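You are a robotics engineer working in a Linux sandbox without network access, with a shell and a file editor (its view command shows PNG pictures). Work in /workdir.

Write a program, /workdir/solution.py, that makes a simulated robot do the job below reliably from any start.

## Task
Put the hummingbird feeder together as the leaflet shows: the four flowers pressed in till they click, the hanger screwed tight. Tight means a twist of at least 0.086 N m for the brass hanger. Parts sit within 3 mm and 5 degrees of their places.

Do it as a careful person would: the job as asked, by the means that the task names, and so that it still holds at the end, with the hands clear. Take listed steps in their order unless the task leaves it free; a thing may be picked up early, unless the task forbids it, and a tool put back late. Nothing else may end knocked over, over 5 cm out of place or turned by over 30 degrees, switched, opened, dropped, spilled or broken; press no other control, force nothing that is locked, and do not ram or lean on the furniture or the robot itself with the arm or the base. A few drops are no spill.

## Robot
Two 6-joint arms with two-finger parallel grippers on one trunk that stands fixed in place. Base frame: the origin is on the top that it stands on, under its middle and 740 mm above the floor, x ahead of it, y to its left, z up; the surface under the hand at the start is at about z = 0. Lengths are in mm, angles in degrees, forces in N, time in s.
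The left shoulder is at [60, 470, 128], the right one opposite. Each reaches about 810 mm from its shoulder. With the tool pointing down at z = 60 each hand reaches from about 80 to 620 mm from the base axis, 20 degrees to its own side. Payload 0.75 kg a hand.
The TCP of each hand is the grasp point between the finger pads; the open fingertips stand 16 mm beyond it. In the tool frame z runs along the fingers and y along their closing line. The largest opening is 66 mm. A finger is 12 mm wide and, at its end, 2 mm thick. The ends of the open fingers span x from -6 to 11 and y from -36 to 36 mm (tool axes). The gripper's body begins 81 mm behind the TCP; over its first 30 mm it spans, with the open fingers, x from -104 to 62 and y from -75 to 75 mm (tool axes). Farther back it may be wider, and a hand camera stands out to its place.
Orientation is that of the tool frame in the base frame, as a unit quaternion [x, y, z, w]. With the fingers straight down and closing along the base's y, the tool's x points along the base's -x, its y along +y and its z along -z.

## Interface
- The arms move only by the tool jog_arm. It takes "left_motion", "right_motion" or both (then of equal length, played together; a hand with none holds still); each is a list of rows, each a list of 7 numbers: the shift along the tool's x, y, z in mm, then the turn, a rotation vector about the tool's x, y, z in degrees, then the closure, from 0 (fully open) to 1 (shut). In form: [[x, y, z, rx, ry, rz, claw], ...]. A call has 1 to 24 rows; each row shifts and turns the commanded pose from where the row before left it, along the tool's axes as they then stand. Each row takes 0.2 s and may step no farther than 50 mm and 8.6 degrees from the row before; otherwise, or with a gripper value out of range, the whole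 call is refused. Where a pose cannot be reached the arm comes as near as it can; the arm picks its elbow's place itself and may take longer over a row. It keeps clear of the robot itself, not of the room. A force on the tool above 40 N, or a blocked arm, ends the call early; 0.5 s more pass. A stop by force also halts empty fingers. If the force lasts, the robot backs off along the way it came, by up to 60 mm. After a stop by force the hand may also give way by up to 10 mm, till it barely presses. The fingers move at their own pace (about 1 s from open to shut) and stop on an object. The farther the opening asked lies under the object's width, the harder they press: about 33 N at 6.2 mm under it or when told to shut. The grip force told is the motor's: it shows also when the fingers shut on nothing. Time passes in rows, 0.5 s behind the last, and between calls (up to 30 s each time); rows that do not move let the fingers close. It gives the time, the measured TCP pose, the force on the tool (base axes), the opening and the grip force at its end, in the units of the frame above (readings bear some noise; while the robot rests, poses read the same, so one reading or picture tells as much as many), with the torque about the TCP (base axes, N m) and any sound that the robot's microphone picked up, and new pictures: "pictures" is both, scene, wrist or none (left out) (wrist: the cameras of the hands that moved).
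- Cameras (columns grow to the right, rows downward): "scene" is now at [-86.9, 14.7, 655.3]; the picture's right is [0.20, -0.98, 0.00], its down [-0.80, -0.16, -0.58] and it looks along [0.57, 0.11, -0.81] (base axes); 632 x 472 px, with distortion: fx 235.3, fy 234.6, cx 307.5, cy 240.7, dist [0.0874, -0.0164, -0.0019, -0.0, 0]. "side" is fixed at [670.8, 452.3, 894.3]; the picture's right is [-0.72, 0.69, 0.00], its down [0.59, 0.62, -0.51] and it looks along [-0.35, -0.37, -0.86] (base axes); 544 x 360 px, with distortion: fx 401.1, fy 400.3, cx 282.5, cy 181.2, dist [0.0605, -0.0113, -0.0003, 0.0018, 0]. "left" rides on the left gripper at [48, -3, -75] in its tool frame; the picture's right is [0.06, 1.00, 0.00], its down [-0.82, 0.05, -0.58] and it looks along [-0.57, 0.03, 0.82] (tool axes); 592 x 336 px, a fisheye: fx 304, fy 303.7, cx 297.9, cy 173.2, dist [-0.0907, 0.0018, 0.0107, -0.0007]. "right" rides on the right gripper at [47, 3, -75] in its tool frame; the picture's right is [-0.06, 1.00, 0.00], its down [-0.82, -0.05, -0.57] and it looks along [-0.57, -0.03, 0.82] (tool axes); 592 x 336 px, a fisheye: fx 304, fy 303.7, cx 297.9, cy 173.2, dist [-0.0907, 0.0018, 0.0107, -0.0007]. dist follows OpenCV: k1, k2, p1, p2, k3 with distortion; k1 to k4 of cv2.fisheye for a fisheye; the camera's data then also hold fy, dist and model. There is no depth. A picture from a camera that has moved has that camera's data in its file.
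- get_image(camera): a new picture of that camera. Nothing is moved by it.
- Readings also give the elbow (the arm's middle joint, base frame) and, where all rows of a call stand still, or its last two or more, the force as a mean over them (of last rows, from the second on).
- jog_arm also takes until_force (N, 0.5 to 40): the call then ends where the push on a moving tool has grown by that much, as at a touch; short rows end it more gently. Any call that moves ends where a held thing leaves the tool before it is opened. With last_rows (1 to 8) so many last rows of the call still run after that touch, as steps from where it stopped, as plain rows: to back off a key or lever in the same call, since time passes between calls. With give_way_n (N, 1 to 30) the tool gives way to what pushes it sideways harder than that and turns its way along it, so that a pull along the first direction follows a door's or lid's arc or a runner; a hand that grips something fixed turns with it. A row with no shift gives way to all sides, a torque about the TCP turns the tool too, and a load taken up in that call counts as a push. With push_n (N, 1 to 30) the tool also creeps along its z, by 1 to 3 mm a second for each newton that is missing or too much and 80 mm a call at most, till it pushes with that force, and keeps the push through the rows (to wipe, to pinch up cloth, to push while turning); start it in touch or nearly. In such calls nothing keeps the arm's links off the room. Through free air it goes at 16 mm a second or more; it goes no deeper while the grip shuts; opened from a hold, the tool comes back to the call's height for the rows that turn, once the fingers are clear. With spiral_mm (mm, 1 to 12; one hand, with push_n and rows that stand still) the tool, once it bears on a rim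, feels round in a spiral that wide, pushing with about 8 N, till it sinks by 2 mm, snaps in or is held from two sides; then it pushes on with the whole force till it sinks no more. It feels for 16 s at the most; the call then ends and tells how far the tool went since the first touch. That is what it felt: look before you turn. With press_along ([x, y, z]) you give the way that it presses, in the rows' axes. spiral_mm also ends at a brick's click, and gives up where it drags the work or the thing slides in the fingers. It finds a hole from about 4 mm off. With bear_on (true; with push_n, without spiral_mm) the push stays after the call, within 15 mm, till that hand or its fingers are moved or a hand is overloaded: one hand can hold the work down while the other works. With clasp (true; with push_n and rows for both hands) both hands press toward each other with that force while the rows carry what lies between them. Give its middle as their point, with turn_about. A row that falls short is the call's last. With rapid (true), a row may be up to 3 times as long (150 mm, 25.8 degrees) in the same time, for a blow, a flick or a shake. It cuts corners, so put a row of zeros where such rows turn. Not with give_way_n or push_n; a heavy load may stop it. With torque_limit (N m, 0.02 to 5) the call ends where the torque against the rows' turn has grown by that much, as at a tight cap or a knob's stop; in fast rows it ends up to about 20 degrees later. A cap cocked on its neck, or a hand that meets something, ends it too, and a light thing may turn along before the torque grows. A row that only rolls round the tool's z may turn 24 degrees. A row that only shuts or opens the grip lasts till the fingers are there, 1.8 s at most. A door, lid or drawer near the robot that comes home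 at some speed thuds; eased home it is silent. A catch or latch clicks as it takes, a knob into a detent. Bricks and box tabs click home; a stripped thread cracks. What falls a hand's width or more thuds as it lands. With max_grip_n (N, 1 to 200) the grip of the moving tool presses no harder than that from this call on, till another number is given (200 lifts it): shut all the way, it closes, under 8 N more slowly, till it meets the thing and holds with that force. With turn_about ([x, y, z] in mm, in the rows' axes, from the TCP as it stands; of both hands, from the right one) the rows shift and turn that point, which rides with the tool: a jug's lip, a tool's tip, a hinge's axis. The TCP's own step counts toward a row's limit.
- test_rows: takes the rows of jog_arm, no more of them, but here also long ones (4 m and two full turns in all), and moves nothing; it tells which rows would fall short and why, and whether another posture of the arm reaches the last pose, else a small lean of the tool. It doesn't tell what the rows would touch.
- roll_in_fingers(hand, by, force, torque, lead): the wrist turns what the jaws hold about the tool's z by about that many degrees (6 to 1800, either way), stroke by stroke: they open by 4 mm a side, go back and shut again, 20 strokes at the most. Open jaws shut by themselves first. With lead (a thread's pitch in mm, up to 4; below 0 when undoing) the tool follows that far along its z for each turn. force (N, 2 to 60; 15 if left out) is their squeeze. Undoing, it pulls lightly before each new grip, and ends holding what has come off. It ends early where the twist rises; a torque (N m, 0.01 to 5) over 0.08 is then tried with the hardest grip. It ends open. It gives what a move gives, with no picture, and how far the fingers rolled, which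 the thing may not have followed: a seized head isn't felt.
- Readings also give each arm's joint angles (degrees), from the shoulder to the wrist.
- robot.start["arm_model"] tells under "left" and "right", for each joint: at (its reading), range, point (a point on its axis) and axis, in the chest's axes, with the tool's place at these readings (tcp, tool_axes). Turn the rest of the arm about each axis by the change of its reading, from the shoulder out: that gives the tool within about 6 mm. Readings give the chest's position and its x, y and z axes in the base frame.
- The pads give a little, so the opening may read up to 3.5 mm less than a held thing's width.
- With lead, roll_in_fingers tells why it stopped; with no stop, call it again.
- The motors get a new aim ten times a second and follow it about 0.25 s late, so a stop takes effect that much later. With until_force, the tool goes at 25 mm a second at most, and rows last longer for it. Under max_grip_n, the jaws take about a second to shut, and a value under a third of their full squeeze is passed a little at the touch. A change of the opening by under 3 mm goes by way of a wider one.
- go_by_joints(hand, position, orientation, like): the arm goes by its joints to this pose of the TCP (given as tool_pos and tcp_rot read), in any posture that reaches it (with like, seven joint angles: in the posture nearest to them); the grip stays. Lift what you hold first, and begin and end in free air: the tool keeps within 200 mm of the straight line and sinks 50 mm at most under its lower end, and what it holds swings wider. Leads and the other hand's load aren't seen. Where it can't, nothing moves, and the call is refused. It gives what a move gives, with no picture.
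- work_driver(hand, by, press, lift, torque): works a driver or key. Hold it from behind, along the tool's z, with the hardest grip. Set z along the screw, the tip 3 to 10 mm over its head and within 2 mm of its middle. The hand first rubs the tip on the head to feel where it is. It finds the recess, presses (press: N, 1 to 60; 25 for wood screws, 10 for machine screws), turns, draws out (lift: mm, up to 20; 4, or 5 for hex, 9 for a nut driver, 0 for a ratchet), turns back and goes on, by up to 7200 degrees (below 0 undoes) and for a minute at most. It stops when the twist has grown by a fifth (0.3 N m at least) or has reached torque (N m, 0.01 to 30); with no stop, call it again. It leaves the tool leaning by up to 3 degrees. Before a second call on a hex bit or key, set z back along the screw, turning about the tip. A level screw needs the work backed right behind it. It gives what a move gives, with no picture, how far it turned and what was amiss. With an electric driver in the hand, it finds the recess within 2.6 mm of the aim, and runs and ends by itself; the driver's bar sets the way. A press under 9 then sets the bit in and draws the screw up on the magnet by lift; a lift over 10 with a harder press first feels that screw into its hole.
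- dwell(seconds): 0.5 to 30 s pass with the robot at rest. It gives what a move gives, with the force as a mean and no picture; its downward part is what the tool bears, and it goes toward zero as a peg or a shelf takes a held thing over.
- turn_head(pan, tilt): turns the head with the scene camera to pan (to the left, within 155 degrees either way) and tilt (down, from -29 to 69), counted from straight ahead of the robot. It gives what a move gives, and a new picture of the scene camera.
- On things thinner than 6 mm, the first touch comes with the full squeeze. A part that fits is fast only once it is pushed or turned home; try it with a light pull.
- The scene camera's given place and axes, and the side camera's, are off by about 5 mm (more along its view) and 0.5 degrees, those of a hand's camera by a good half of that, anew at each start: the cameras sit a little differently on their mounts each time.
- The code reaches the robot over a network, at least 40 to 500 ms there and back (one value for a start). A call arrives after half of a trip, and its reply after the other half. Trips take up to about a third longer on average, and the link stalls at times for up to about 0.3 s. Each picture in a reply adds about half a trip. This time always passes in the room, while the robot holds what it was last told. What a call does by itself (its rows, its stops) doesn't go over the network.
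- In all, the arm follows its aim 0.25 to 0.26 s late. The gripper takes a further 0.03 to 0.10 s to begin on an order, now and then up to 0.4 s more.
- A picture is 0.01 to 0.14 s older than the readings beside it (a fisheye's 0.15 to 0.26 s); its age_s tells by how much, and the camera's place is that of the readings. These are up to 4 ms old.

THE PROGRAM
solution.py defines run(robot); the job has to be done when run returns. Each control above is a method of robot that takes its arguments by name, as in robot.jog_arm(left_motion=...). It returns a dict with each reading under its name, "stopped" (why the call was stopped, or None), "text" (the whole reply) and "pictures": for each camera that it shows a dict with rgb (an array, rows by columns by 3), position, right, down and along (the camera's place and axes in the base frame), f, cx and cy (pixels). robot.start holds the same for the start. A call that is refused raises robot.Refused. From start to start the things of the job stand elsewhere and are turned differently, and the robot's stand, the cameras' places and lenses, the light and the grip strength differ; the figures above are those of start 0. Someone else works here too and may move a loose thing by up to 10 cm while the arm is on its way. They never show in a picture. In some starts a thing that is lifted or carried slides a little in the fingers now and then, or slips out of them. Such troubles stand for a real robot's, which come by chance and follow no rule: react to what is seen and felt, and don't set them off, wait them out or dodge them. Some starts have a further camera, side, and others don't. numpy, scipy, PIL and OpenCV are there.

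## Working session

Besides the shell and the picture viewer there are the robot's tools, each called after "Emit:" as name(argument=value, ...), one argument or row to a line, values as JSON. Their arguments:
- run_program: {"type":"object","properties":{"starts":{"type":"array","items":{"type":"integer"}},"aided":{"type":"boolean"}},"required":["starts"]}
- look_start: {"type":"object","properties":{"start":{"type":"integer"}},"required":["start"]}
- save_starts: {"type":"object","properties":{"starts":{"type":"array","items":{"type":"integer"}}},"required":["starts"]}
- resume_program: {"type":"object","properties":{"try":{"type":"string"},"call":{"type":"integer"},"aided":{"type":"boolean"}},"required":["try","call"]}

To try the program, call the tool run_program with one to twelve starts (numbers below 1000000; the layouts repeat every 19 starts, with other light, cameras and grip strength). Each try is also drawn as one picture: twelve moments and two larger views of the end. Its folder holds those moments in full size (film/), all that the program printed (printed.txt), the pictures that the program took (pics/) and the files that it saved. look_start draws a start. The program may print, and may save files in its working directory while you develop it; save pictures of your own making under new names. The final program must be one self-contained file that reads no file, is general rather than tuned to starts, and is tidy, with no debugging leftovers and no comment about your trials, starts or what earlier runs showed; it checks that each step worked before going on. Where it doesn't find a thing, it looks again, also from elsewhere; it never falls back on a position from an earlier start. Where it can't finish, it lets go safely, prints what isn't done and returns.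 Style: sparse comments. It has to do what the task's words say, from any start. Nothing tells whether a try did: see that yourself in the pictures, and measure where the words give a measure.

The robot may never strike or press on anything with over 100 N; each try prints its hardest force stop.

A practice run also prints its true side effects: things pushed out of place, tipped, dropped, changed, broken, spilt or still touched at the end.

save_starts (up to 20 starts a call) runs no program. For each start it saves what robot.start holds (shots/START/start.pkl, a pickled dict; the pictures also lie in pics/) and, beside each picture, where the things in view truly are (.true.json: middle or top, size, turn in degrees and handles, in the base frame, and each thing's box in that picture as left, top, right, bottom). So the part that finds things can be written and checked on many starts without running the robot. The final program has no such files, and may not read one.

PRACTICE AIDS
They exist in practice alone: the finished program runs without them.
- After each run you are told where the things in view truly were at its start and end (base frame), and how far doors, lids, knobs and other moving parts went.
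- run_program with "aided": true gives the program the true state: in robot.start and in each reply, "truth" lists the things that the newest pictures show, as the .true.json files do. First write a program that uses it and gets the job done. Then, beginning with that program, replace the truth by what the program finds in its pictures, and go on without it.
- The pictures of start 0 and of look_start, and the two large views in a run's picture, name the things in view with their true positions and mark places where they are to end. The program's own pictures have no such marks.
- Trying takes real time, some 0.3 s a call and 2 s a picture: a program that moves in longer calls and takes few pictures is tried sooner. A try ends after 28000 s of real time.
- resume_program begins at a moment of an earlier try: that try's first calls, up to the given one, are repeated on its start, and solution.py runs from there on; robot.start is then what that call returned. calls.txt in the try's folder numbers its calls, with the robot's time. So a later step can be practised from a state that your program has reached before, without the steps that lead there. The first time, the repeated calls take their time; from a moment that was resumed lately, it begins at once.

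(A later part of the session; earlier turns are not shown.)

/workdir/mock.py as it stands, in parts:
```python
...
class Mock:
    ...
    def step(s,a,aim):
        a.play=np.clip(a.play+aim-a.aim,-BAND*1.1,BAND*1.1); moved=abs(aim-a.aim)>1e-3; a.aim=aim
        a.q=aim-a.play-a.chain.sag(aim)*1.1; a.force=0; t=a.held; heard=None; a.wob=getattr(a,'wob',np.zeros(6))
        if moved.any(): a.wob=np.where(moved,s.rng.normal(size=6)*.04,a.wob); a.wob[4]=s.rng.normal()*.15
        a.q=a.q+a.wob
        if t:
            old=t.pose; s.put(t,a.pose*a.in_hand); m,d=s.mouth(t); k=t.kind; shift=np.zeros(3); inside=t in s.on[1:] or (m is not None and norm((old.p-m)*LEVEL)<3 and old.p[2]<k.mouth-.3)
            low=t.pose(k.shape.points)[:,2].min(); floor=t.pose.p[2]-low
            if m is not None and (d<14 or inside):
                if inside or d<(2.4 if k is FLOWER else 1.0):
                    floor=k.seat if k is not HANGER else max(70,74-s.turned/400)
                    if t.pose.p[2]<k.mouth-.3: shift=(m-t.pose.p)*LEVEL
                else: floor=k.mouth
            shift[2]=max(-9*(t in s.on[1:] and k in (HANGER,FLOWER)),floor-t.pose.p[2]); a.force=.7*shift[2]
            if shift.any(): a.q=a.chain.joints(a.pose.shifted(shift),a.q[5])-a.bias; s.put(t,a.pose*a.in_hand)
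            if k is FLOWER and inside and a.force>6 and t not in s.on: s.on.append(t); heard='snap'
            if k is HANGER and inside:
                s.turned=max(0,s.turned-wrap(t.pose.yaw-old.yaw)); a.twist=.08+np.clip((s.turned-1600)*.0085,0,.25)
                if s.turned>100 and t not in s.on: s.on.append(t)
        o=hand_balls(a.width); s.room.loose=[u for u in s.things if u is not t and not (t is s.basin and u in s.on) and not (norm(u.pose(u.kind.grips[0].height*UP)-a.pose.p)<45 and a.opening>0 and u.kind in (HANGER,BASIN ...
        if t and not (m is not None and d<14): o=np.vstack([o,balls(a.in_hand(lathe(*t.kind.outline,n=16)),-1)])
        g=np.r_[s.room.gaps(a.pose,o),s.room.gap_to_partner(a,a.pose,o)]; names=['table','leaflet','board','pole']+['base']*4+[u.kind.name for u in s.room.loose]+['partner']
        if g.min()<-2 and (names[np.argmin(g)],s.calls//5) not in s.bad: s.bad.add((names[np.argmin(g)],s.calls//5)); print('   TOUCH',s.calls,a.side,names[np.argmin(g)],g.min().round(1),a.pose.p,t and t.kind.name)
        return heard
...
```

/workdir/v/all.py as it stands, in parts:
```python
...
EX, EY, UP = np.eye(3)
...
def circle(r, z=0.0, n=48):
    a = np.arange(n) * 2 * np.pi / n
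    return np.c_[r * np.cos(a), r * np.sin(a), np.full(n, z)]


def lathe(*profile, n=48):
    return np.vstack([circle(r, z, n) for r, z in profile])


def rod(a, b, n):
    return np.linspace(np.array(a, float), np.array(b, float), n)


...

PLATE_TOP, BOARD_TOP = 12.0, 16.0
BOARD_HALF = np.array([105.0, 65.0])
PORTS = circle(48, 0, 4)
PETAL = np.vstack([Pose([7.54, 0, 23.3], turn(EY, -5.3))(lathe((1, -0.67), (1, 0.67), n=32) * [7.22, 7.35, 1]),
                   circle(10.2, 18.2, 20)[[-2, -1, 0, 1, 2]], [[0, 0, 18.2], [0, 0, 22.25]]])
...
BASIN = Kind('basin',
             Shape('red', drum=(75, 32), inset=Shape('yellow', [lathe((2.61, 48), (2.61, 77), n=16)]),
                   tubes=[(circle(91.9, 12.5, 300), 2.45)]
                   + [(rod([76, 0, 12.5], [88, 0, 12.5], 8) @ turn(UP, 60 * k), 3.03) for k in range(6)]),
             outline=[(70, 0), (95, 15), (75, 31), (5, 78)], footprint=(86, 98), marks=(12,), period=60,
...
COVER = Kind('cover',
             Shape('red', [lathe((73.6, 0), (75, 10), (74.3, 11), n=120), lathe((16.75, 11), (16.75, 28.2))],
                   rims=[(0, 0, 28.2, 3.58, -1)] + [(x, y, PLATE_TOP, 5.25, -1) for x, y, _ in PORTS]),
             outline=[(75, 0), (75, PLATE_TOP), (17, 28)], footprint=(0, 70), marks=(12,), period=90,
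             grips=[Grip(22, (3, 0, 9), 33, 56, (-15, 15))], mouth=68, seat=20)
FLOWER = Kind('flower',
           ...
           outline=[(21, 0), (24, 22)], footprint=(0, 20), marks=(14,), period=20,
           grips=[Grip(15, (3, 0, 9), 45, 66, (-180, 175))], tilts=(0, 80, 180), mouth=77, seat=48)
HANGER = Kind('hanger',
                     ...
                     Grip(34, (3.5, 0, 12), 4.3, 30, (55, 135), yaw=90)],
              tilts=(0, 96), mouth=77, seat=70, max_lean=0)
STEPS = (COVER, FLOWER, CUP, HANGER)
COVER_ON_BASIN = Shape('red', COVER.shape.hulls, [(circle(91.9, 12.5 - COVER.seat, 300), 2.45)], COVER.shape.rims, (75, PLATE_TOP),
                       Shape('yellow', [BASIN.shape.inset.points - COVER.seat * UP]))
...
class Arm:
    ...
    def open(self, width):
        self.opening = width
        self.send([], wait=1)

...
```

View /workdir/v/a.png

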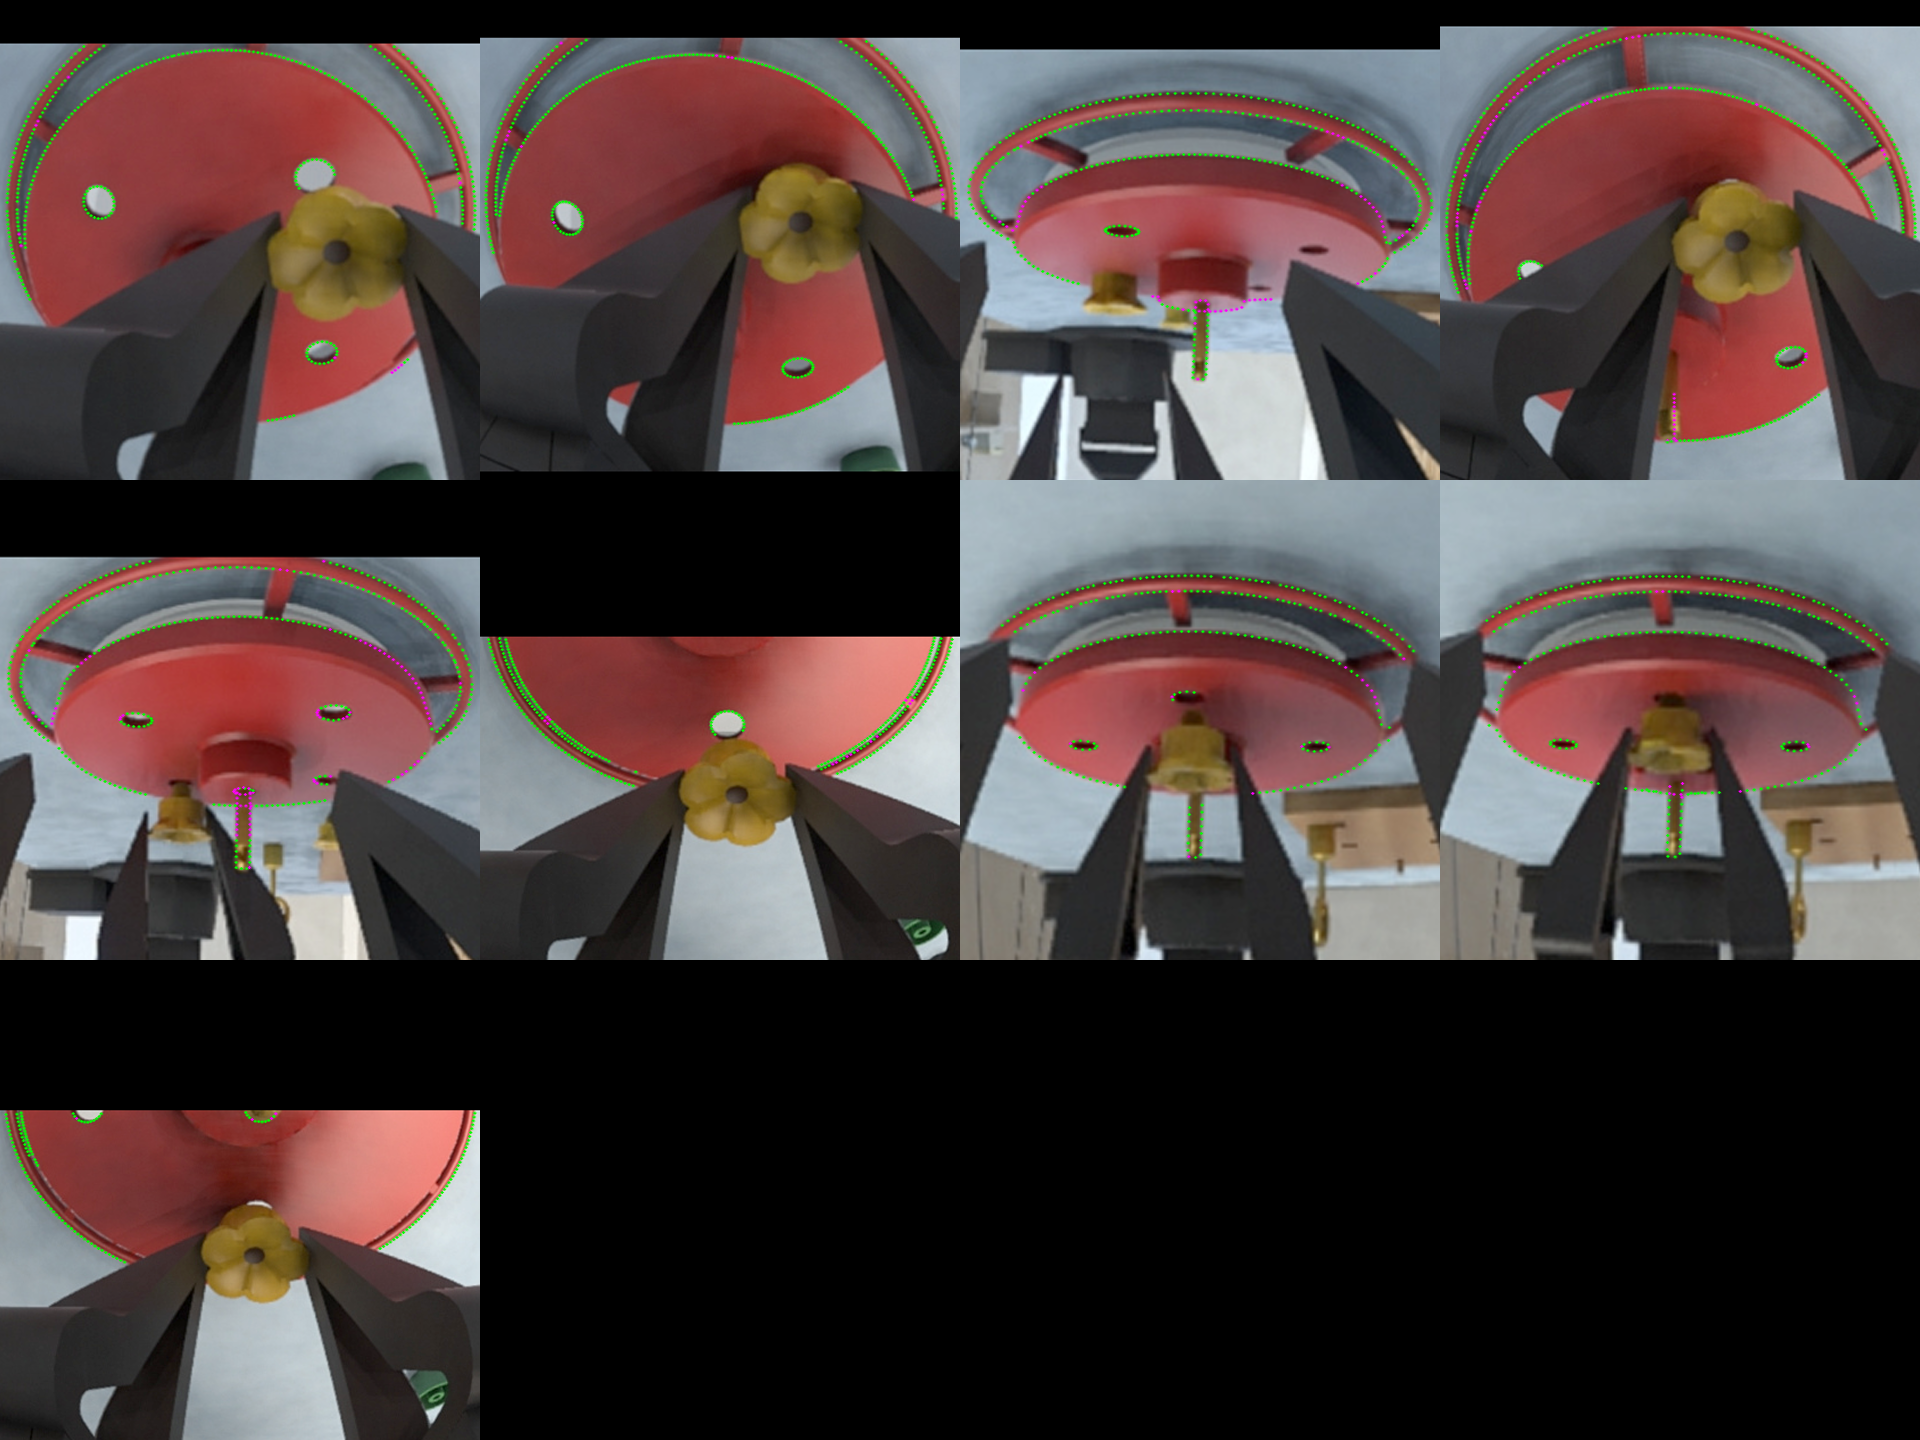

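```bash
cd /workdir && cat > sub.py <<'E'
def sub(f,a,b,n=1):
    f=f if '/' in f or '.' in f else [g for g in __import__('glob').glob('/workdir/src/%s_*.py'%f)][0]
    s=open(f).read(); assert s.count(a)>=1,(f,a); assert n==0 or s.count(a)==n,(f,a,s.count(a)); open(f,'w').write(s.replace(a,b))
def between(f,a,b,new):
    f=[g for g in __import__('glob').glob('/workdir/src/%s_*.py'%f)][0]
    s=open(f).read(); assert s.count(a)==1,(f,a,s.count(a)); i=s.index(a); j=s.index(b,i+1) if b else len(s); open(f,'w').write(s[:i]+new+s[j:])
E
python3 - <<'E'
from sub import *
sub('c',"PLATE_TOP, BOARD_TOP = 12.0, 16.0","PLATE_TOP, BOARD_TOP = 12.5, 16.0")
sub('c',"PORTS = circle(48, 0, 4)\n","PORTS = circle(47.9, 0, 4)\nPERCH = circle(91.9, 13, 300)\n")
sub('c',"lathe((2.61, 48), (2.61, 77), n=16)","lathe((2.55, 49), (2.55, 77.8), n=16)")
sub('c',"""tubes=[(circle(91.9, 12.5, 300), 2.45)]
                   + [(rod([76, 0, 12.5], [88, 0, 12.5], 8)""","""tubes=[(PERCH, 2.4)] + [(rod([76, 0, 13], [88, 0, 13], 8)""")
sub('c',"lathe((73.6, 0), (75, 10), (74.3, 11), n=120), lathe((16.75, 11), (16.75, 28.2))","lathe((73.4, 0), (74.8, 10.6), (72.4, PLATE_TOP), n=120), lathe((16.7, 11), (16.7, 28.7))")
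sub('c',"rims=[(0, 0, 28.2, 3.58, -1)] + [(x, y, PLATE_TOP, 5.25, -1)","rims=[(0, 0, 28.7, 3.65, -1)] + [(x, y, PLATE_TOP, 5.5, -1)")
sub('c',"mouth=68, seat=20)","mouth=68, seat=19.6)")
sub('c',"mouth=77, seat=48)","mouth=77.5, seat=48.3)")
sub('c',"mouth=77, seat=70,","mouth=77.5, seat=70.3,")
sub('c',"[(circle(91.9, 12.5 - COVER.seat, 300), 2.45)]","[(PERCH - COVER.seat * UP, 2.4)]")
sub('mock.py',"max(70,74-s.turned/400)","max(70.3,74.3-s.turned/400)")
E
cat > mk.sh <<'E'
#!/bin/bash
# mk.sh slip shoves starts... : two mock processes, output in v/mock_a.txt, v/mock_b.txt
export OMP_NUM_THREADS=1 OPENBLAS_NUM_THREADS=1; s=$1; h=$2; shift 2; a=(); b=(); i=0
for n in "$@"; do if (( i++ % 2 )); then b+=($n); else a+=($n); fi; done
python3 -u mock.py $s $h ${a[@]} > v/mock_a.txt 2>&1 &
sleep 1; python3 -u mock.py $s $h ${b[@]} > v/mock_b.txt 2>&1; wait
E
chmod +x mk.sh; ./mk.sh 0 0 1 3 6 7 8 9 11 12; cat v/mock_a.txt v/mock_b.txt | grep -v "grasp\|Fitted" | cut -c1-150
```

```text
== start 1
   put basin tilt 0 low -0.0 [212.45  20.17   0.  ]
   TOUCH 88 right cover -8.5 [213.25 -27.65  53.28] flower
   TOUCH 141 right flower -2.0 [164.75  24.37  61.85] flower
   TOUCH 147 right flower -3.7 [161.33   5.67  63.99] flower
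   TOUCH 154 right flower -2.4 [158.73  35.85  67.69] flower
   TOUCH 169 right flower -2.4 [162.31  27.09  61.71] flower
   TOUCH 170 right flower -4.2 [163.73  36.43  60.93] flower
   TOUCH 176 right flower -2.2 [164.61   3.4   65.25] flower
   TOUCH 180 right flower -2.9 [164.91   4.4   64.28] flower
   TOUCH 186 right flower -4.7 [161.55   6.48  64.83] flower
Setback: the flower does not go in
Setback: the flower does not go in
   put flower tilt 1 low -0.0 [ 190.18 -282.45    0.  ]
   put flower tilt 9 low 22.7 [165.53  21.92   0.  ]
Setback: the flower does not sit right
Setback: the flower does not go in
^^^^^^^^^^^^^^^^^^^^^^^^^^^^^^^
  File "<string>", line 65, in wrapper
  File "/workdir/v/all.py", line 1563, in line_up
    self.measure(arm, thing, anchor)
    ~~~~~~~~~~~~^^^^^^^^^^^^^^^^^^^^
  File "<string>", line 65, in wrapper
  File "/workdir/v/all.py", line 1500, in measure
    views = [arm.look(), self.room.partner(arm).look()]
             ~~~~~~~~^^
  File "/workdir/v/all.py", line 802, in look
    view = View(self.robot.get_image(camera=self.side)['pictures'][self.side])
                ~~~~~~~~~~~~~~~~~~~~^^^^^^^^^^^^^^^^^^
  File "<string>", line 14, in call
TimeoutError: clock

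== end 1 on 5 turned 0 clock 1100 calls 482 pics 517 real 101 bias err 0.55
== start 6
   put basin tilt 0 low -0.0 [223.74   7.81   0.  ]
Setback: the flower does not go in
Setback: the flower does not go in
   put flower tilt 0 low -0.0 [ 390.35 -106.74    0.  ]
Setback: the flower does not sit right
   put flower tilt 7 low 23.5 [238.58  54.96   0.  ]
   TOUCH 374 left partner -5.4 [239.3   45.96 108.45] None
Setback: the flower does not sit right
   TOUCH 375 left partner -11.1 [242.13  39.72 161.69] None
   TOUCH 399 left partner -4.2 [239.76  33.56 159.23] None
^^^^
  File "<string>", line 65, in wrapper
  File "/workdir/v/all.py", line 1637, in stroke
    done = twist(min(done + (6 if seating else 30), 150 - roll), 16 if seating else 12)
  File "/workdir/v/all.py", line 1627, in twist
    arm.send([arm.pushing_aim(q, force) for q in path - arm.bias], wait=1)
    ~~~~~~~~^^^^^^^^^^^^^^^^^^^^^^^^^^^^^^^^^^^^^^^^^^^^^^^^^^^^^^^^^^^^^^
  File "<string>", line 113, in send
  File "/workdir/v/all.py", line 726, in send
    reply = self.robot.jog_arm(**{self.side + '_motion': rows[first:first + 24]})
  File "<string>", line 14, in call
TimeoutError: clock

== end 6 on 8 turned 930 clock 1100 calls 492 pics 377 real 74 bias err 0.67
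== start 8
   put basin tilt 1 low -0.0 [233.24  10.77   0.  ]
Setback: the flower does not go in
Setback: the flower does not go in
   put flower tilt 0 low -0.0 [ 190.95 -280.66    0.  ]
Setback: the flower does not sit right
Setback: the flower does not sit right
Setback: the flower does not go in
Setback: the flower does not sit right
^^^^^^^^^^^^^^^^^^^^^^^^^^^^^^^^^
  File "<string>", line 65, in wrapper
  File "/workdir/v/all.py", line 1552, in enter
    self.measure(arm, thing, anchor)
    ~~~~~~~~~~~~^^^^^^^^^^^^^^^^^^^^
  File "<string>", line 65, in wrapper
  File "/workdir/v/all.py", line 1500, in measure
    views = [arm.look(), self.room.partner(arm).look()]
             ~~~~~~~~^^
  File "/workdir/v/all.py", line 802, in look
    view = View(self.robot.get_image(camera=self.side)['pictures'][self.side])
                ~~~~~~~~~~~~~~~~~~~~^^^^^^^^^^^^^^^^^^
  File "<string>", line 14, in call
TimeoutError: clock

== end 8 on 7 turned 0 clock 1100 calls 484 pics 427 real 88 bias err 0.41
== start 11
   put basin tilt 1 low -0.0 [158.2   59.01   0.  ]
   put basin tilt 0 low 0.0 [215.97   0.03   0.  ]
The feeder is put together.
== end 11 on 8 turned 1631 clock 659 calls 291 pics 138 real 32 bias err 0.63
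== start 3
   put basin tilt 1 low -0.0 [263.88 -89.27   0.  ]
   put basin tilt 1 low 0.0 [218.93 -31.31   0.  ]
Setback: the flower does not sit right
   TOUCH 170 left cover -2.5 [187.74   5.77  58.4 ] flower
   TOUCH 183 left cover -4.6 [168.49 -19.7   56.35] flower
Setback: the flower is not to be seen
Setback: the flower is not to be seen
   TOUCH 203 left flower -9.0 [242.3   10.51  52.71] flower
   TOUCH 205 left flower -9.0 [242.26  10.64  52.71] flower
   put flower tilt 2 low 25.6 [251.24  12.37   0.  ]
Setback: the flower does not go in
   TOUCH 323 right cover -3.1 [193.11  13.68  57.83] flower
   TOUCH 331 right cover -3.3 [191.26  16.98  57.62] flower
   put flower tilt 8 low 24.0 [178.69  -8.36   0.  ]
Setback: the flower does not sit right
Setback: the flower does not go in
^^^^^^^^^^^^^^^^^^^^^^^^^^^^^^^
  File "<string>", line 65, in wrapper
  File "/workdir/v/all.py", line 1563, in line_up
    self.measure(arm, thing, anchor)
    ~~~~~~~~~~~~^^^^^^^^^^^^^^^^^^^^
  File "<string>", line 65, in wrapper
  File "/workdir/v/all.py", line 1500, in measure
    views = [arm.look(), self.room.partner(arm).look()]
             ~~~~~~~~^^
  File "/workdir/v/all.py", line 802, in look
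    view = View(self.robot.get_image(camera=self.side)['pictures'][self.side])
                ~~~~~~~~~~~~~~~~~~~~^^^^^^^^^^^^^^^^^^
  File "<string>", line 14, in call
TimeoutError: clock

== end 3 on 6 turned 0 clock 1102 calls 471 pics 431 real 85 bias err 0.88
== start 7
   put basin tilt 0 low -0.0 [223.08  12.98   0.  ]
   TOUCH 50 left partner -6.1 [224.86   5.95 175.18] None
   TOUCH 89 left partner -14.8 [238.48  49.8  132.85] None
Setback: the flower does not go in
Setback: the flower does not sit right
Setback: the flower does not sit right
Setback: the flower does not go in
Setback: the flower does not go in
   put flower tilt 1 low -0.0 [ 470.24 -342.75    0.  ]
   put flower tilt 6 low 23.4 [270.76   2.23   0.  ]
Setback: the flower does not sit right
   TOUCH 412 right cover -3.7 [274.92  16.67  54.53] flower
   put flower tilt 8 low 22.9 [267.23   2.65   0.  ]
Setback: the flower does not sit right
Setback: the flower does not sit right
   TOUCH 446 left partner -8.0 [266.87  -0.78 134.51] None
   LIMIT [-65.55  34.93  26.29   0.57 126.23 144.7 ]
Setback: the left arm stopped: out of reach
Not done: flower, flower, ant guard cup, hanger
== end 7 on 5 turned 0 clock 1032 calls 448 pics 411 real 79 bias err 0.63
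== start 9
   put basin tilt 0 low -0.0 [347.85 -18.12   0.  ]
   put basin tilt 0 low 0.0 [ 189.22 -100.73    0.  ]
The feeder is put together.
== end 9 on 8 turned 1656 clock 656 calls 295 pics 139 real 34 bias err 0.47
== start 12
   TOUCH 21 left leaflet -2.3 [336.09 137.44 144.84] None
   TOUCH 25 left leaflet -10.0 [353.46 109.05 149.1 ] None
   put basin tilt 1 low -0.0 [279.38 119.08   0.  ]
   TOUCH 43 left leaflet -4.1 [337.32 139.76 144.64] None
   TOUCH 47 left leaflet -10.0 [345.58 112.84 122.88] None
   TOUCH 52 left flower -3.0 [313.68  70.85  88.18] basin
   TOUCH 53 left leaflet -3.3 [314.21  72.07  78.69] basin
   TOUCH 55 left flower -3.5 [314.19  71.05  70.92] basin
   TOUCH 55 left leaflet -3.2 [313.7   72.45  71.38] basin
   put basin tilt 1 low 0.0 [311.44  76.49   0.  ]
   TOUCH 65 left leaflet -10.0 [343.34 147.37 149.24] None
   TOUCH 70 left leaflet -2.0 [297.66 354.62  81.27] None
   TOUCH 76 left leaflet -9.4 [319.68  73.1  107.23] cover
   put cover tilt 5 low 61.4 [309.61  81.73   0.  ]
Setback: the cover does not sit right
   TOUCH 89 left leaflet -9.7 [328.7  205.96 132.31] None
   TOUCH 90 left leaflet -10.0 [323.43 230.36 135.11] None
   TOUCH 95 left leaflet -2.4 [333.85 138.32 147.48] None
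   TOUCH 118 left leaflet -10.0 [344.41 145.32 150.05] None
Setback: no cover is to be seen
   TOUCH 122 left leaflet -10.0 [347.09 142.76 173.28] None
   TOUCH 126 left leaflet -9.8 [329.15 205.56 132.77] None
   TOUCH 131 left leaflet -2.2 [352.36 128.6  185.46] None
   TOUCH 135 left leaflet -2.9 [308.43 262.04 143.91] None
   TOUCH 154 left leaflet -10.0 [344.7  145.92 148.91] None
Setback: no cover is to be seen
   TOUCH 158 left leaflet -10.0 [347.91 143.65 174.01] None
   TOUCH 162 left leaflet -9.9 [329.98 206.21 132.97] None
   TOUCH 167 left leaflet -2.1 [352.6  127.73 185.56] None
   TOUCH 171 left leaflet -2.6 [307.82 262.97 143.31] None
   TOUCH 191 left leaflet -10.0 [344.69 145.63 148.41] None
Setback: no cover is to be seen
   TOUCH 195 left leaflet -10.0 [347.18 142.63 173.06] None
   TOUCH 200 left leaflet -10.0 [324.42 229.65 135.65] None
   TOUCH 205 left leaflet -10.0 [343.47 131.9  146.04] None
   TOUCH 227 left leaflet -10.0 [344.15 145.15 149.06] None
Setback: no cover is to be seen
   TOUCH 231 left leaflet -10.0 [347.04 142.5  172.87] None
   TOUCH 235 left leaflet -9.8 [329.5  205.21 133.02] None
   TOUCH 240 left leaflet -2.2 [352.44 127.02 185.39] None
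   TOUCH 263 left leaflet -10.0 [344.22 146.53 148.83] None
Setback: no cover is to be seen
   TOUCH 267 left leaflet -10.0 [347.66 143.63 174.01] None
   TOUCH 271 left leaflet -9.8 [328.96 206.88 132.49] None
   TOUCH 276 left leaflet -2.9 [352.75 129.03 184.88] None
   TOUCH 280 left leaflet -3.5 [309.69 262.17 144.94] None
   TOUCH 299 left leaflet -10.0 [343.7  146.07 148.7 ] None
Setback: no cover is to be seen
   TOUCH 303 left leaflet -10.0 [346.47 143.48 173.01] None
   TOUCH 307 left leaflet -9.8 [330.06 205.58 134.13] None
   TOUCH 312 left leaflet -2.6 [352.94 128.09 184.92] None
   TOUCH 316 left leaflet -3.6 [309.65 262.44 144.18] None
   TOUCH 336 left leaflet -10.0 [344.55 147.11 149.67] None
Setback: no cover is to be seen
   TOUCH 340 left leaflet -10.0 [347.86 144.18 173.34] None
Not done: cover, flower, flower, flower, flower, ant guard cup, hanger
== end 12 on 1 turned 0 clock 997 calls 342 pics 288 real 99 bias err 12.91
```

```bash
cd /workdir && grep -n "mount right\|mount left" v/m1/notes.txt | head -12; grep -v "check_hold" v/m1/notes.txt | awk 'NR>230 && NR<300' | cut -c1-210
```

```text
104:[64 102s p26]  mount left <209.4 21.8 19.6 y0 t0.0> <210.2 18.9 50.6 y105 t180.0>
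182:[105 159s p45]  mount right <257.4 20.5 23.0 y0 t0.0> <260.0 22.0 52.5 y-150 t180.0>
239:[135 204s p58]  mount right <209.2 -26.6 23.0 y0 t0.0> <209.2 -26.6 53.0 y-165 t160.0>
296:[165 249s p71]  mount right <161.3 21.2 23.0 y0 t0.0> <163.9 22.7 52.5 y-150 t180.0>
355:[198 298s p84]  mount right <209.1 69.0 23.0 y0 t0.0> <209.1 71.3 52.7 y-90 t175.0>
770:[387 488s p198]  mount right <159.7 15.5 23.0 y0 t0.0> <161.9 16.1 52.7 y-165 t175.0>
1232:[606 709s p323]  mount left <160.9 23.9 23.0 y0 t0.0> <164.5 23.0 52.2 y165 t175.0>
1473:[733 847s p386]  mount right <159.0 13.6 23.0 y0 t0.0> <161.6 12.1 52.5 y150 t180.0>
1747:[881 996s p462]  mount right <161.4 40.5 23.0 y0 t0.0> <164.0 42.0 52.5 y-150 t180.0>
[139 212s p60]      locate -> p59 flower fit<208.5 -26.3 51.3 y15 t0.0> 1.00/84
[139 212s p60]      locate -> p60 cover fit<209.2 21.9 19.6 y0 t0.2> 0.99/370
[139 212s p60]      locate -> p60 flower fit<208.3 -23.5 51.8 y13 t1.9> 1.00/9
[139 212s p60]     measure -> flower<208.6 -25.7 51.3 y15 t0.2> cover<209.1 21.3 19.6 y0 t0.0> rel <-0.6 -47.0 31.7 y15 t0.2>  
[140 214s p60]     line -> right <208.8 -27.2 66.9 y-165 t160.2> err [ 0.1  0.9  0.6  0.2  0.1 -0. ] F [0. 0. 0.]
[142 214s p62]      locate -> p61 cover fit<209.0 20.7 19.7 y0 t0.4> 0.99/292
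[142 214s p62]      locate -> p61 flower fit<209.3 -25.5 37.6 y15 t0.4> 1.00/84
[142 214s p62]      locate -> p62 cover fit<209.2 21.9 19.6 y0 t0.2> 0.99/362
[142 214s p62]      locate -> p62 flower fit<209.4 -24.9 37.6 y15 t0.4> 0.00/0
[142 214s p62]     measure -> flower<209.5 -24.9 37.6 y15 t0.2> cover<209.1 21.3 19.6 y0 t0.0> rel <0.3 -46.2 18.0 y15 t0.2>  
[143 217s p62]    dip -> right 12.11 [ -0.5  -1.8 -12.5] F [0. 0. 0.]
[145 217s p64]     locate -> p63 cover fit<209.0 20.7 19.7 y0 t0.3> 1.00/273
[145 217s p64]     locate -> p63 flower fit<208.8 -27.3 25.2 y15 t1.1> 1.00/84
[145 217s p64]     locate -> p64 cover fit<209.2 21.9 19.7 y0 t0.2> 0.99/354
[145 217s p64]     locate -> p64 flower fit<209.3 -25.4 25.0 y16 t2.8> 1.00/11
[145 217s p64]    measure -> flower<208.9 -26.7 25.1 y15 t1.2> cover<209.1 21.3 19.6 y0 t0.0> rel <-0.4 -47.9 5.5 y15 t1.2>  
[146 219s p64]   line -> right <208.6 -27.9 52.0 y-165 t160.1> err [-0.3 -0.1  1.3  0.1 -0.1 -0.2] F [0.  0.  1.1]
[147 221s p64]   press -> right 9 <209.5 -27.9 53.3 y-167 t162.5> F [0.  0.  4.8] 
[148 223s p64]   press -> right 12 <211.2 -27.0 53.3 y-168 t166.0> F [ 0.   0.  10.5] snap
[148 223s p64]   let_go right
[149 224s p64]    press -> right 2 <211.4 -27.1 53.3 y-168 t166.4> F [0.  0.  0.6] snap
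[150 225s p64]    open -> right 46 46.00
[151 228s p64]    line -> right <197.3 -30.0 96.2 y-168 t166.4> err [ 0.2  0.3 -1.3 -0.1 -0.  -0.1] F [0 0 0]
[151 228s p64]   accept right flower<209.2 -26.6 23.0 y12 t5.9> cover<209.1 21.3 19.6 y0 t0.0> <-0.0 -47.9 3.4 y-0 t0.0> 2.50
[153 228s p66]     locate -> p65 cover fit<209.2 20.6 19.8 y0 t0.4> 0.98/294
[153 228s p66]     locate -> p65 flower fit<208.9 -27.4 23.9 y12 t0.3> 1.00/80
[153 228s p66]     locate -> p66 cover fit<209.2 21.9 19.7 y0 t0.2> 0.99/348
[153 228s p66]     locate -> p66 flower fit<208.5 -23.1 24.7 y13 t1.1> 1.00/24
[153 228s p66]    measure -> flower<209.3 -26.6 23.0 y12 t0.3> cover<209.2 21.3 19.6 y0 t0.0> rel <0.0 -47.9 3.4 y12 t0.3>  
[153 228s p66] advance flower
[153 228s p66]  survey flower
[154 232s p66]   travel -> left <300.0 470.0 228.0 y180 t180.0> err [ 0.3 -0.6 -0.8 -0.1 -0.  -0.2] [ -0.1 -22.7 112.1   3.   88.4  -0.7]
[155 237s p66]   travel -> right <300.0 -470.0 228.0 y180 t180.0> err [-0.3  0.   0.  -0.  -0.   0. ] [  0.4 -22.5 112.9  -1.4  89.8   0. ]
[156 238s p67]  basin_spot -> [210.  20.   0.] 15.54 17.87
[156 238s p67]  plan -> 1 (grip22 0) <161.3 21.2 23.0 y0 t0.0> <163.9 22.7 52.5 y-150 t180.0> True
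[156 238s p67]  grasp right flower<496.1 -216.3 2.2 y15 t0.4> grip22 <498.0 -214.2 31.7 y-135 t180.0>
[157 241s p67]   travel -> right <498.0 -214.2 91.7 y-135 t180.0> err [ 0.9 -0.4  0.3  0.  -0.1 -0.1] [ 30.6  33.   68.1  -1.4  79.1 -14.6]
[158 241s p68]   locate -> p68 flower fit<496.8 -215.6 1.5 y15 t0.2> 1.00/74
[159 244s p68]   line -> right <498.8 -213.5 53.0 y-135 t180.0> err [ 0.5  0.2  0.6  0.1 -0.2 -0. ] F [0 0 0]
[160 244s p69]   locate -> p69 flower fit<496.7 -215.5 0.9 y15 t0.2> 1.00/99
[161 246s p69]   line -> right <498.8 -213.4 30.4 y-135 t180.0> err [ 0.7  0.7  0.3  0.3 -0.2  0. ] F [0 0 0]
[161 246s p69]   close_on right flower<496.7 -215.5 0.9 y15 t0.2> <498.8 -213.4 30.4 y-135 t180.0>
[162 246s p70]    locate -> p70 flower fit<496.6 -215.6 0.7 y15 t0.1> 1.00/122
[163 247s p70]    open -> right 0 27
[163 247s p70]  lift right
[164 249s p70]   line -> right <499.5 -212.7 50.7 y-135 t179.6> err [-1.3 -1.2 -1.4 -0.4  0.3  0.1] F [0. 0. 0.]
[165 249s p71]  plan -> 1 (grip22 0) <161.3 21.2 23.0 y0 t0.0> <163.9 22.7 52.5 y-150 t180.0> True
[165 249s p71]  mount right <161.3 21.2 23.0 y0 t0.0> <163.9 22.7 52.5 y-150 t180.0>
[166 254s p71]   travel -> right <165.1 22.8 79.9 y-150 t179.6> err [ 0.1  0.8  0.3  0.2  0.  -0. ] [78.3 32.6 71.2 -1.3 76.  48. ]
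[167 257s p71]   travel -> left <128.5 171.8 150.1 y103 t150.0> err [ 0.7 -0.2  0.4 -0.  -0.   0. ] [-76.9 -25.9 134.7   2.8  39.   -0.2]
[167 257s p71]   enter right cover<209.2 21.3 19.6 y0 t0.0> <-47.9 0.0 12.4 y-0 t0.0>
[167 257s p71]    line_up right cover<209.2 21.3 19.6 y0 t0.0> <-47.9 0.0 12.4 y-0 t0.0>
[169 257s p73]      locate -> p72 cover fit<208.8 20.1 20.2 y0 t0.5> 0.99/399
[169 257s p73]      locate -> p72 flower fit<161.4 22.1 50.4 y-0 t0.2> 1.00/89
[169 257s p73]      locate -> p73 cover fit<209.5 22.1 19.6 y0 t0.2> 0.98/327
[169 257s p73]      locate -> p73 flower fit<162.0 26.6 50.6 y-1 t0.1> 0.94/16
[169 257s p73]     measure -> flower<161.9 23.1 50.2 y-0 t0.4> cover<209.1 21.1 19.6 y0 t0.0> rel <-47.1 2.1 30.6 y-0 t0.4>  
[170 260s p73]     line -> right <164.5 22.3 67.1 y-150 t179.3> err [-0.4 -0.9  0.5 -0.3  0.1  0. ] F [0. 0. 0.]
[172 260s p75]      locate -> p74 cover fit<208.8 20.2 20.1 y0 t0.5> 0.99/420
[172 260s p75]      locate -> p74 flower fit<160.4 19.7 37.6 y0 t0.4> 1.00/89
[172 260s p75]      locate -> p75 cover fit<209.5 22.1 19.5 y-0 t0.2> 0.98/325
[172 260s p75]      locate -> p75 flower fit<160.9 24.2 38.1 y-0 t0.9> 1.00/20
[172 260s p75]     measure -> flower<161.1 20.8 37.0 y-0 t0.2> cover<209.1 21.2 19.6 y0 t0.0> rel <-48.0 -0.3 17.4 y-0 t0.2>  
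[174 263s p75]     nudge -> right [0.3 1.2 0. ] [0.  0.1 0. ]
[175 265s p75]    dip -> right 11.52 [ -0.1  -1.1 -11.8] F [0. 0. 0.]
[177 265s p77]     locate -> p76 cover fit<208.7 20.1 20.1 y0 t0.5> 0.99/401
[177 265s p77]     locate -> p76 flower fit<160.6 19.8 25.9 y0 t1.1> 1.00/89
[177 265s p77]     locate -> p77 cover fit<209.5 22.1 19.6 y0 t0.2> 0.98/315
[177 265s p77]     locate -> p77 flower fit<161.2 23.5 25.7 y-5 t1.4> 1.00/17
```

```bash
cd /workdir && grep -v "check_hold" v/m1/notes.txt | awk 'NR>335 && NR<385' | cut -c1-190; python3 show.py v/m1 85-90
```

```text
[200 307s p84]   enter right cover<209.2 21.1 19.6 y0 t0.0> <0.0 47.9 12.4 y-0 t0.0>
[200 307s p84]    line_up right cover<209.2 21.1 19.6 y0 t0.0> <0.0 47.9 12.4 y-0 t0.0>
[202 307s p86]      locate -> p85 cover fit<208.9 19.8 19.9 y0 t0.1> 0.98/320
[202 307s p86]      locate -> p85 flower fit<209.6 67.3 50.4 y105 t0.4> 1.00/83
[202 307s p86]      locate -> p86 cover fit<209.3 21.7 19.3 y0 t0.2> 0.98/223
[202 307s p86]      locate -> p86 flower fit<210.1 70.3 49.7 y104 t0.8> 0.97/29
[202 307s p86]     measure -> flower<209.8 68.5 49.8 y105 t0.4> cover<209.1 20.7 19.6 y0 t0.0> rel <0.9 47.7 30.2 y105 t0.4>  
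[203 309s p86]     line -> right <209.3 69.5 67.0 y-90 t175.4> err [ 0.7 -0.  -0.1 -0.1 -0.  -0.1] F [0. 0. 0.]
[205 309s p88]      locate -> p87 cover fit<208.8 19.7 19.7 y0 t0.3> 0.99/219
[205 309s p88]      locate -> p87 flower fit<209.6 68.1 37.5 y105 t0.1> 1.00/83
[205 309s p88]      locate -> p88 cover fit<209.4 21.6 19.2 y0 t0.2> 0.97/216
[205 309s p88]      locate -> p88 flower fit<210.0 72.3 37.8 y106 t0.9> 0.93/41
[205 309s p88]     measure -> flower<209.9 69.2 37.0 y105 t0.3> cover<209.1 20.6 19.6 y0 t0.0> rel <0.9 48.6 17.4 y105 t0.3>  
[206 312s p88]    dip -> right 11.51 [ -0.9  -0.8 -10.2] F [0. 0. 0.]
[208 312s p90]     locate -> p89 cover fit<208.8 19.8 19.8 y3 t0.1> 1.00/114
[208 312s p90]     locate -> p89 flower fit<208.7 67.4 27.3 y105 t1.1> 1.00/83
[208 312s p90]     locate -> p90 cover fit<209.3 21.6 19.3 y44 t0.2> 0.86/205
[208 312s p90]     locate -> p90 flower fit<208.8 72.7 28.4 y106 t2.0> 0.93/42
[208 312s p90]    measure -> flower<208.9 68.5 26.7 y105 t1.2> cover<205.8 33.5 19.6 y43 t0.0> rel <26.4 23.3 7.1 y62 t1.2>  
[209 314s p90]    line_up right cover<205.8 33.5 19.6 y43 t0.0> <0.0 47.9 12.4 y-0 t0.0>
[211 314s p92]      locate -> p91 cover fit<208.7 19.8 19.8 y79 t0.2> 0.84/217
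[211 314s p92]      locate -> p91 flower fit<208.4 68.0 38.0 y105 t0.1> 1.00/83
[211 314s p92]      locate -> p92 cover fit<209.4 21.6 19.1 y84 t0.1> 0.76/212
[211 314s p92]      locate -> p92 flower fit<208.9 71.1 37.6 y104 t1.1> 0.97/39
[211 314s p92]     measure -> flower<208.7 69.0 37.5 y106 t0.1> cover<208.2 27.6 19.6 y80 t0.0> rel <40.8 6.8 17.9 y26 t0.1>  
[212 318s p92]     line -> right <161.3 37.2 66.9 y-90 t175.4> err [ 0.5  1.3 -0.3  0.3 -0.1 -0.1] F [0. 0. 0.]
[214 318s p94]      locate -> p93 cover fit<209.0 19.4 19.9 y34 t0.3> 0.80/213
[214 318s p94]      locate -> p93 flower fit<161.5 37.1 37.3 y105 t0.3> 0.78/66
[214 318s p94]      locate -> p94 cover fit<209.4 21.6 19.2 y76 t0.2> 0.94/216
[214 318s p94]      locate -> p94 flower fit<161.1 38.3 35.7 y103 t2.6> 0.69/29
[214 318s p94]     measure -> flower<161.2 38.8 33.4 y108 t0.3> cover<198.3 26.2 19.6 y39 t0.0> rel <-20.6 33.3 13.8 y68 t0.3>  
[215 321s p94]     line -> right <168.7 63.8 70.2 y-90 t175.3> err [-0.7 -0.3 -0.1  0.  -0.   0. ] F [0. 0. 0.]
[217 321s p96]      locate -> p95 cover fit<208.9 19.4 20.0 y0 t0.3> 0.83/200
[217 321s p96]      locate -> p95 flower fit<167.5 62.2 40.8 y105 t0.2> 1.00/83
[217 321s p96]      locate -> p96 cover fit<209.4 21.7 19.3 y0 t0.2> 0.85/230
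[217 321s p96]      locate -> p96 flower fit<168.3 66.9 40.9 y106 t0.5> 0.92/23
[217 321s p96]     measure -> flower<167.7 63.5 40.1 y105 t0.2> cover<203.9 30.3 19.6 y0 t0.0> rel <-36.1 33.3 20.5 y105 t0.2>  
[218 325s p96]     line -> right <204.0 79.1 67.0 y-90 t175.3> err [-0.8  0.2  0.4  0.1  0.   0.1] F [0. 0. 0.]
[220 325s p98]      locate -> p97 cover fit<208.7 19.7 19.8 y0 t0.2> 0.97/249
[220 325s p98]      locate -> p97 flower fit<202.9 77.9 38.1 y105 t0.2> 1.00/83
[220 325s p98]      locate -> p98 cover fit<209.4 21.7 19.3 y-0 t0.2> 0.96/218
[220 325s p98]      locate -> p98 flower fit<203.3 81.7 38.1 y107 t1.0> 0.94/45
[220 325s p98]     measure -> flower<203.1 79.1 37.5 y105 t0.0> cover<209.0 20.7 19.6 y0 t0.0> rel <-5.8 58.4 17.9 y105 t0.0>  
[221 327s p98]     line -> right <209.2 69.5 66.9 y-90 t175.3> err [-0.1  1.   0.1  0.2 -0.  -0. ] F [0. 0. 0.]
[223 327s p100]      locate -> p99 cover fit<208.7 19.7 19.7 y-0 t0.4> 0.98/227
[223 327s p100]      locate -> p99 flower fit<208.8 69.3 37.7 y105 t0.4> 1.00/83
[223 327s p100]      locate -> p100 cover fit<209.4 21.5 19.1 y0 t0.2> 0.96/214
[223 327s p100]      locate -> p100 flower fit<209.1 73.5 37.9 y105 t0.9> 0.95/42
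[223 327s p100]     measure -> flower<209.0 70.3 37.2 y105 t0.1> cover<209.0 20.6 19.6 y0 t0.0> rel <0.1 49.8 17.6 y105 t0.1>  
```

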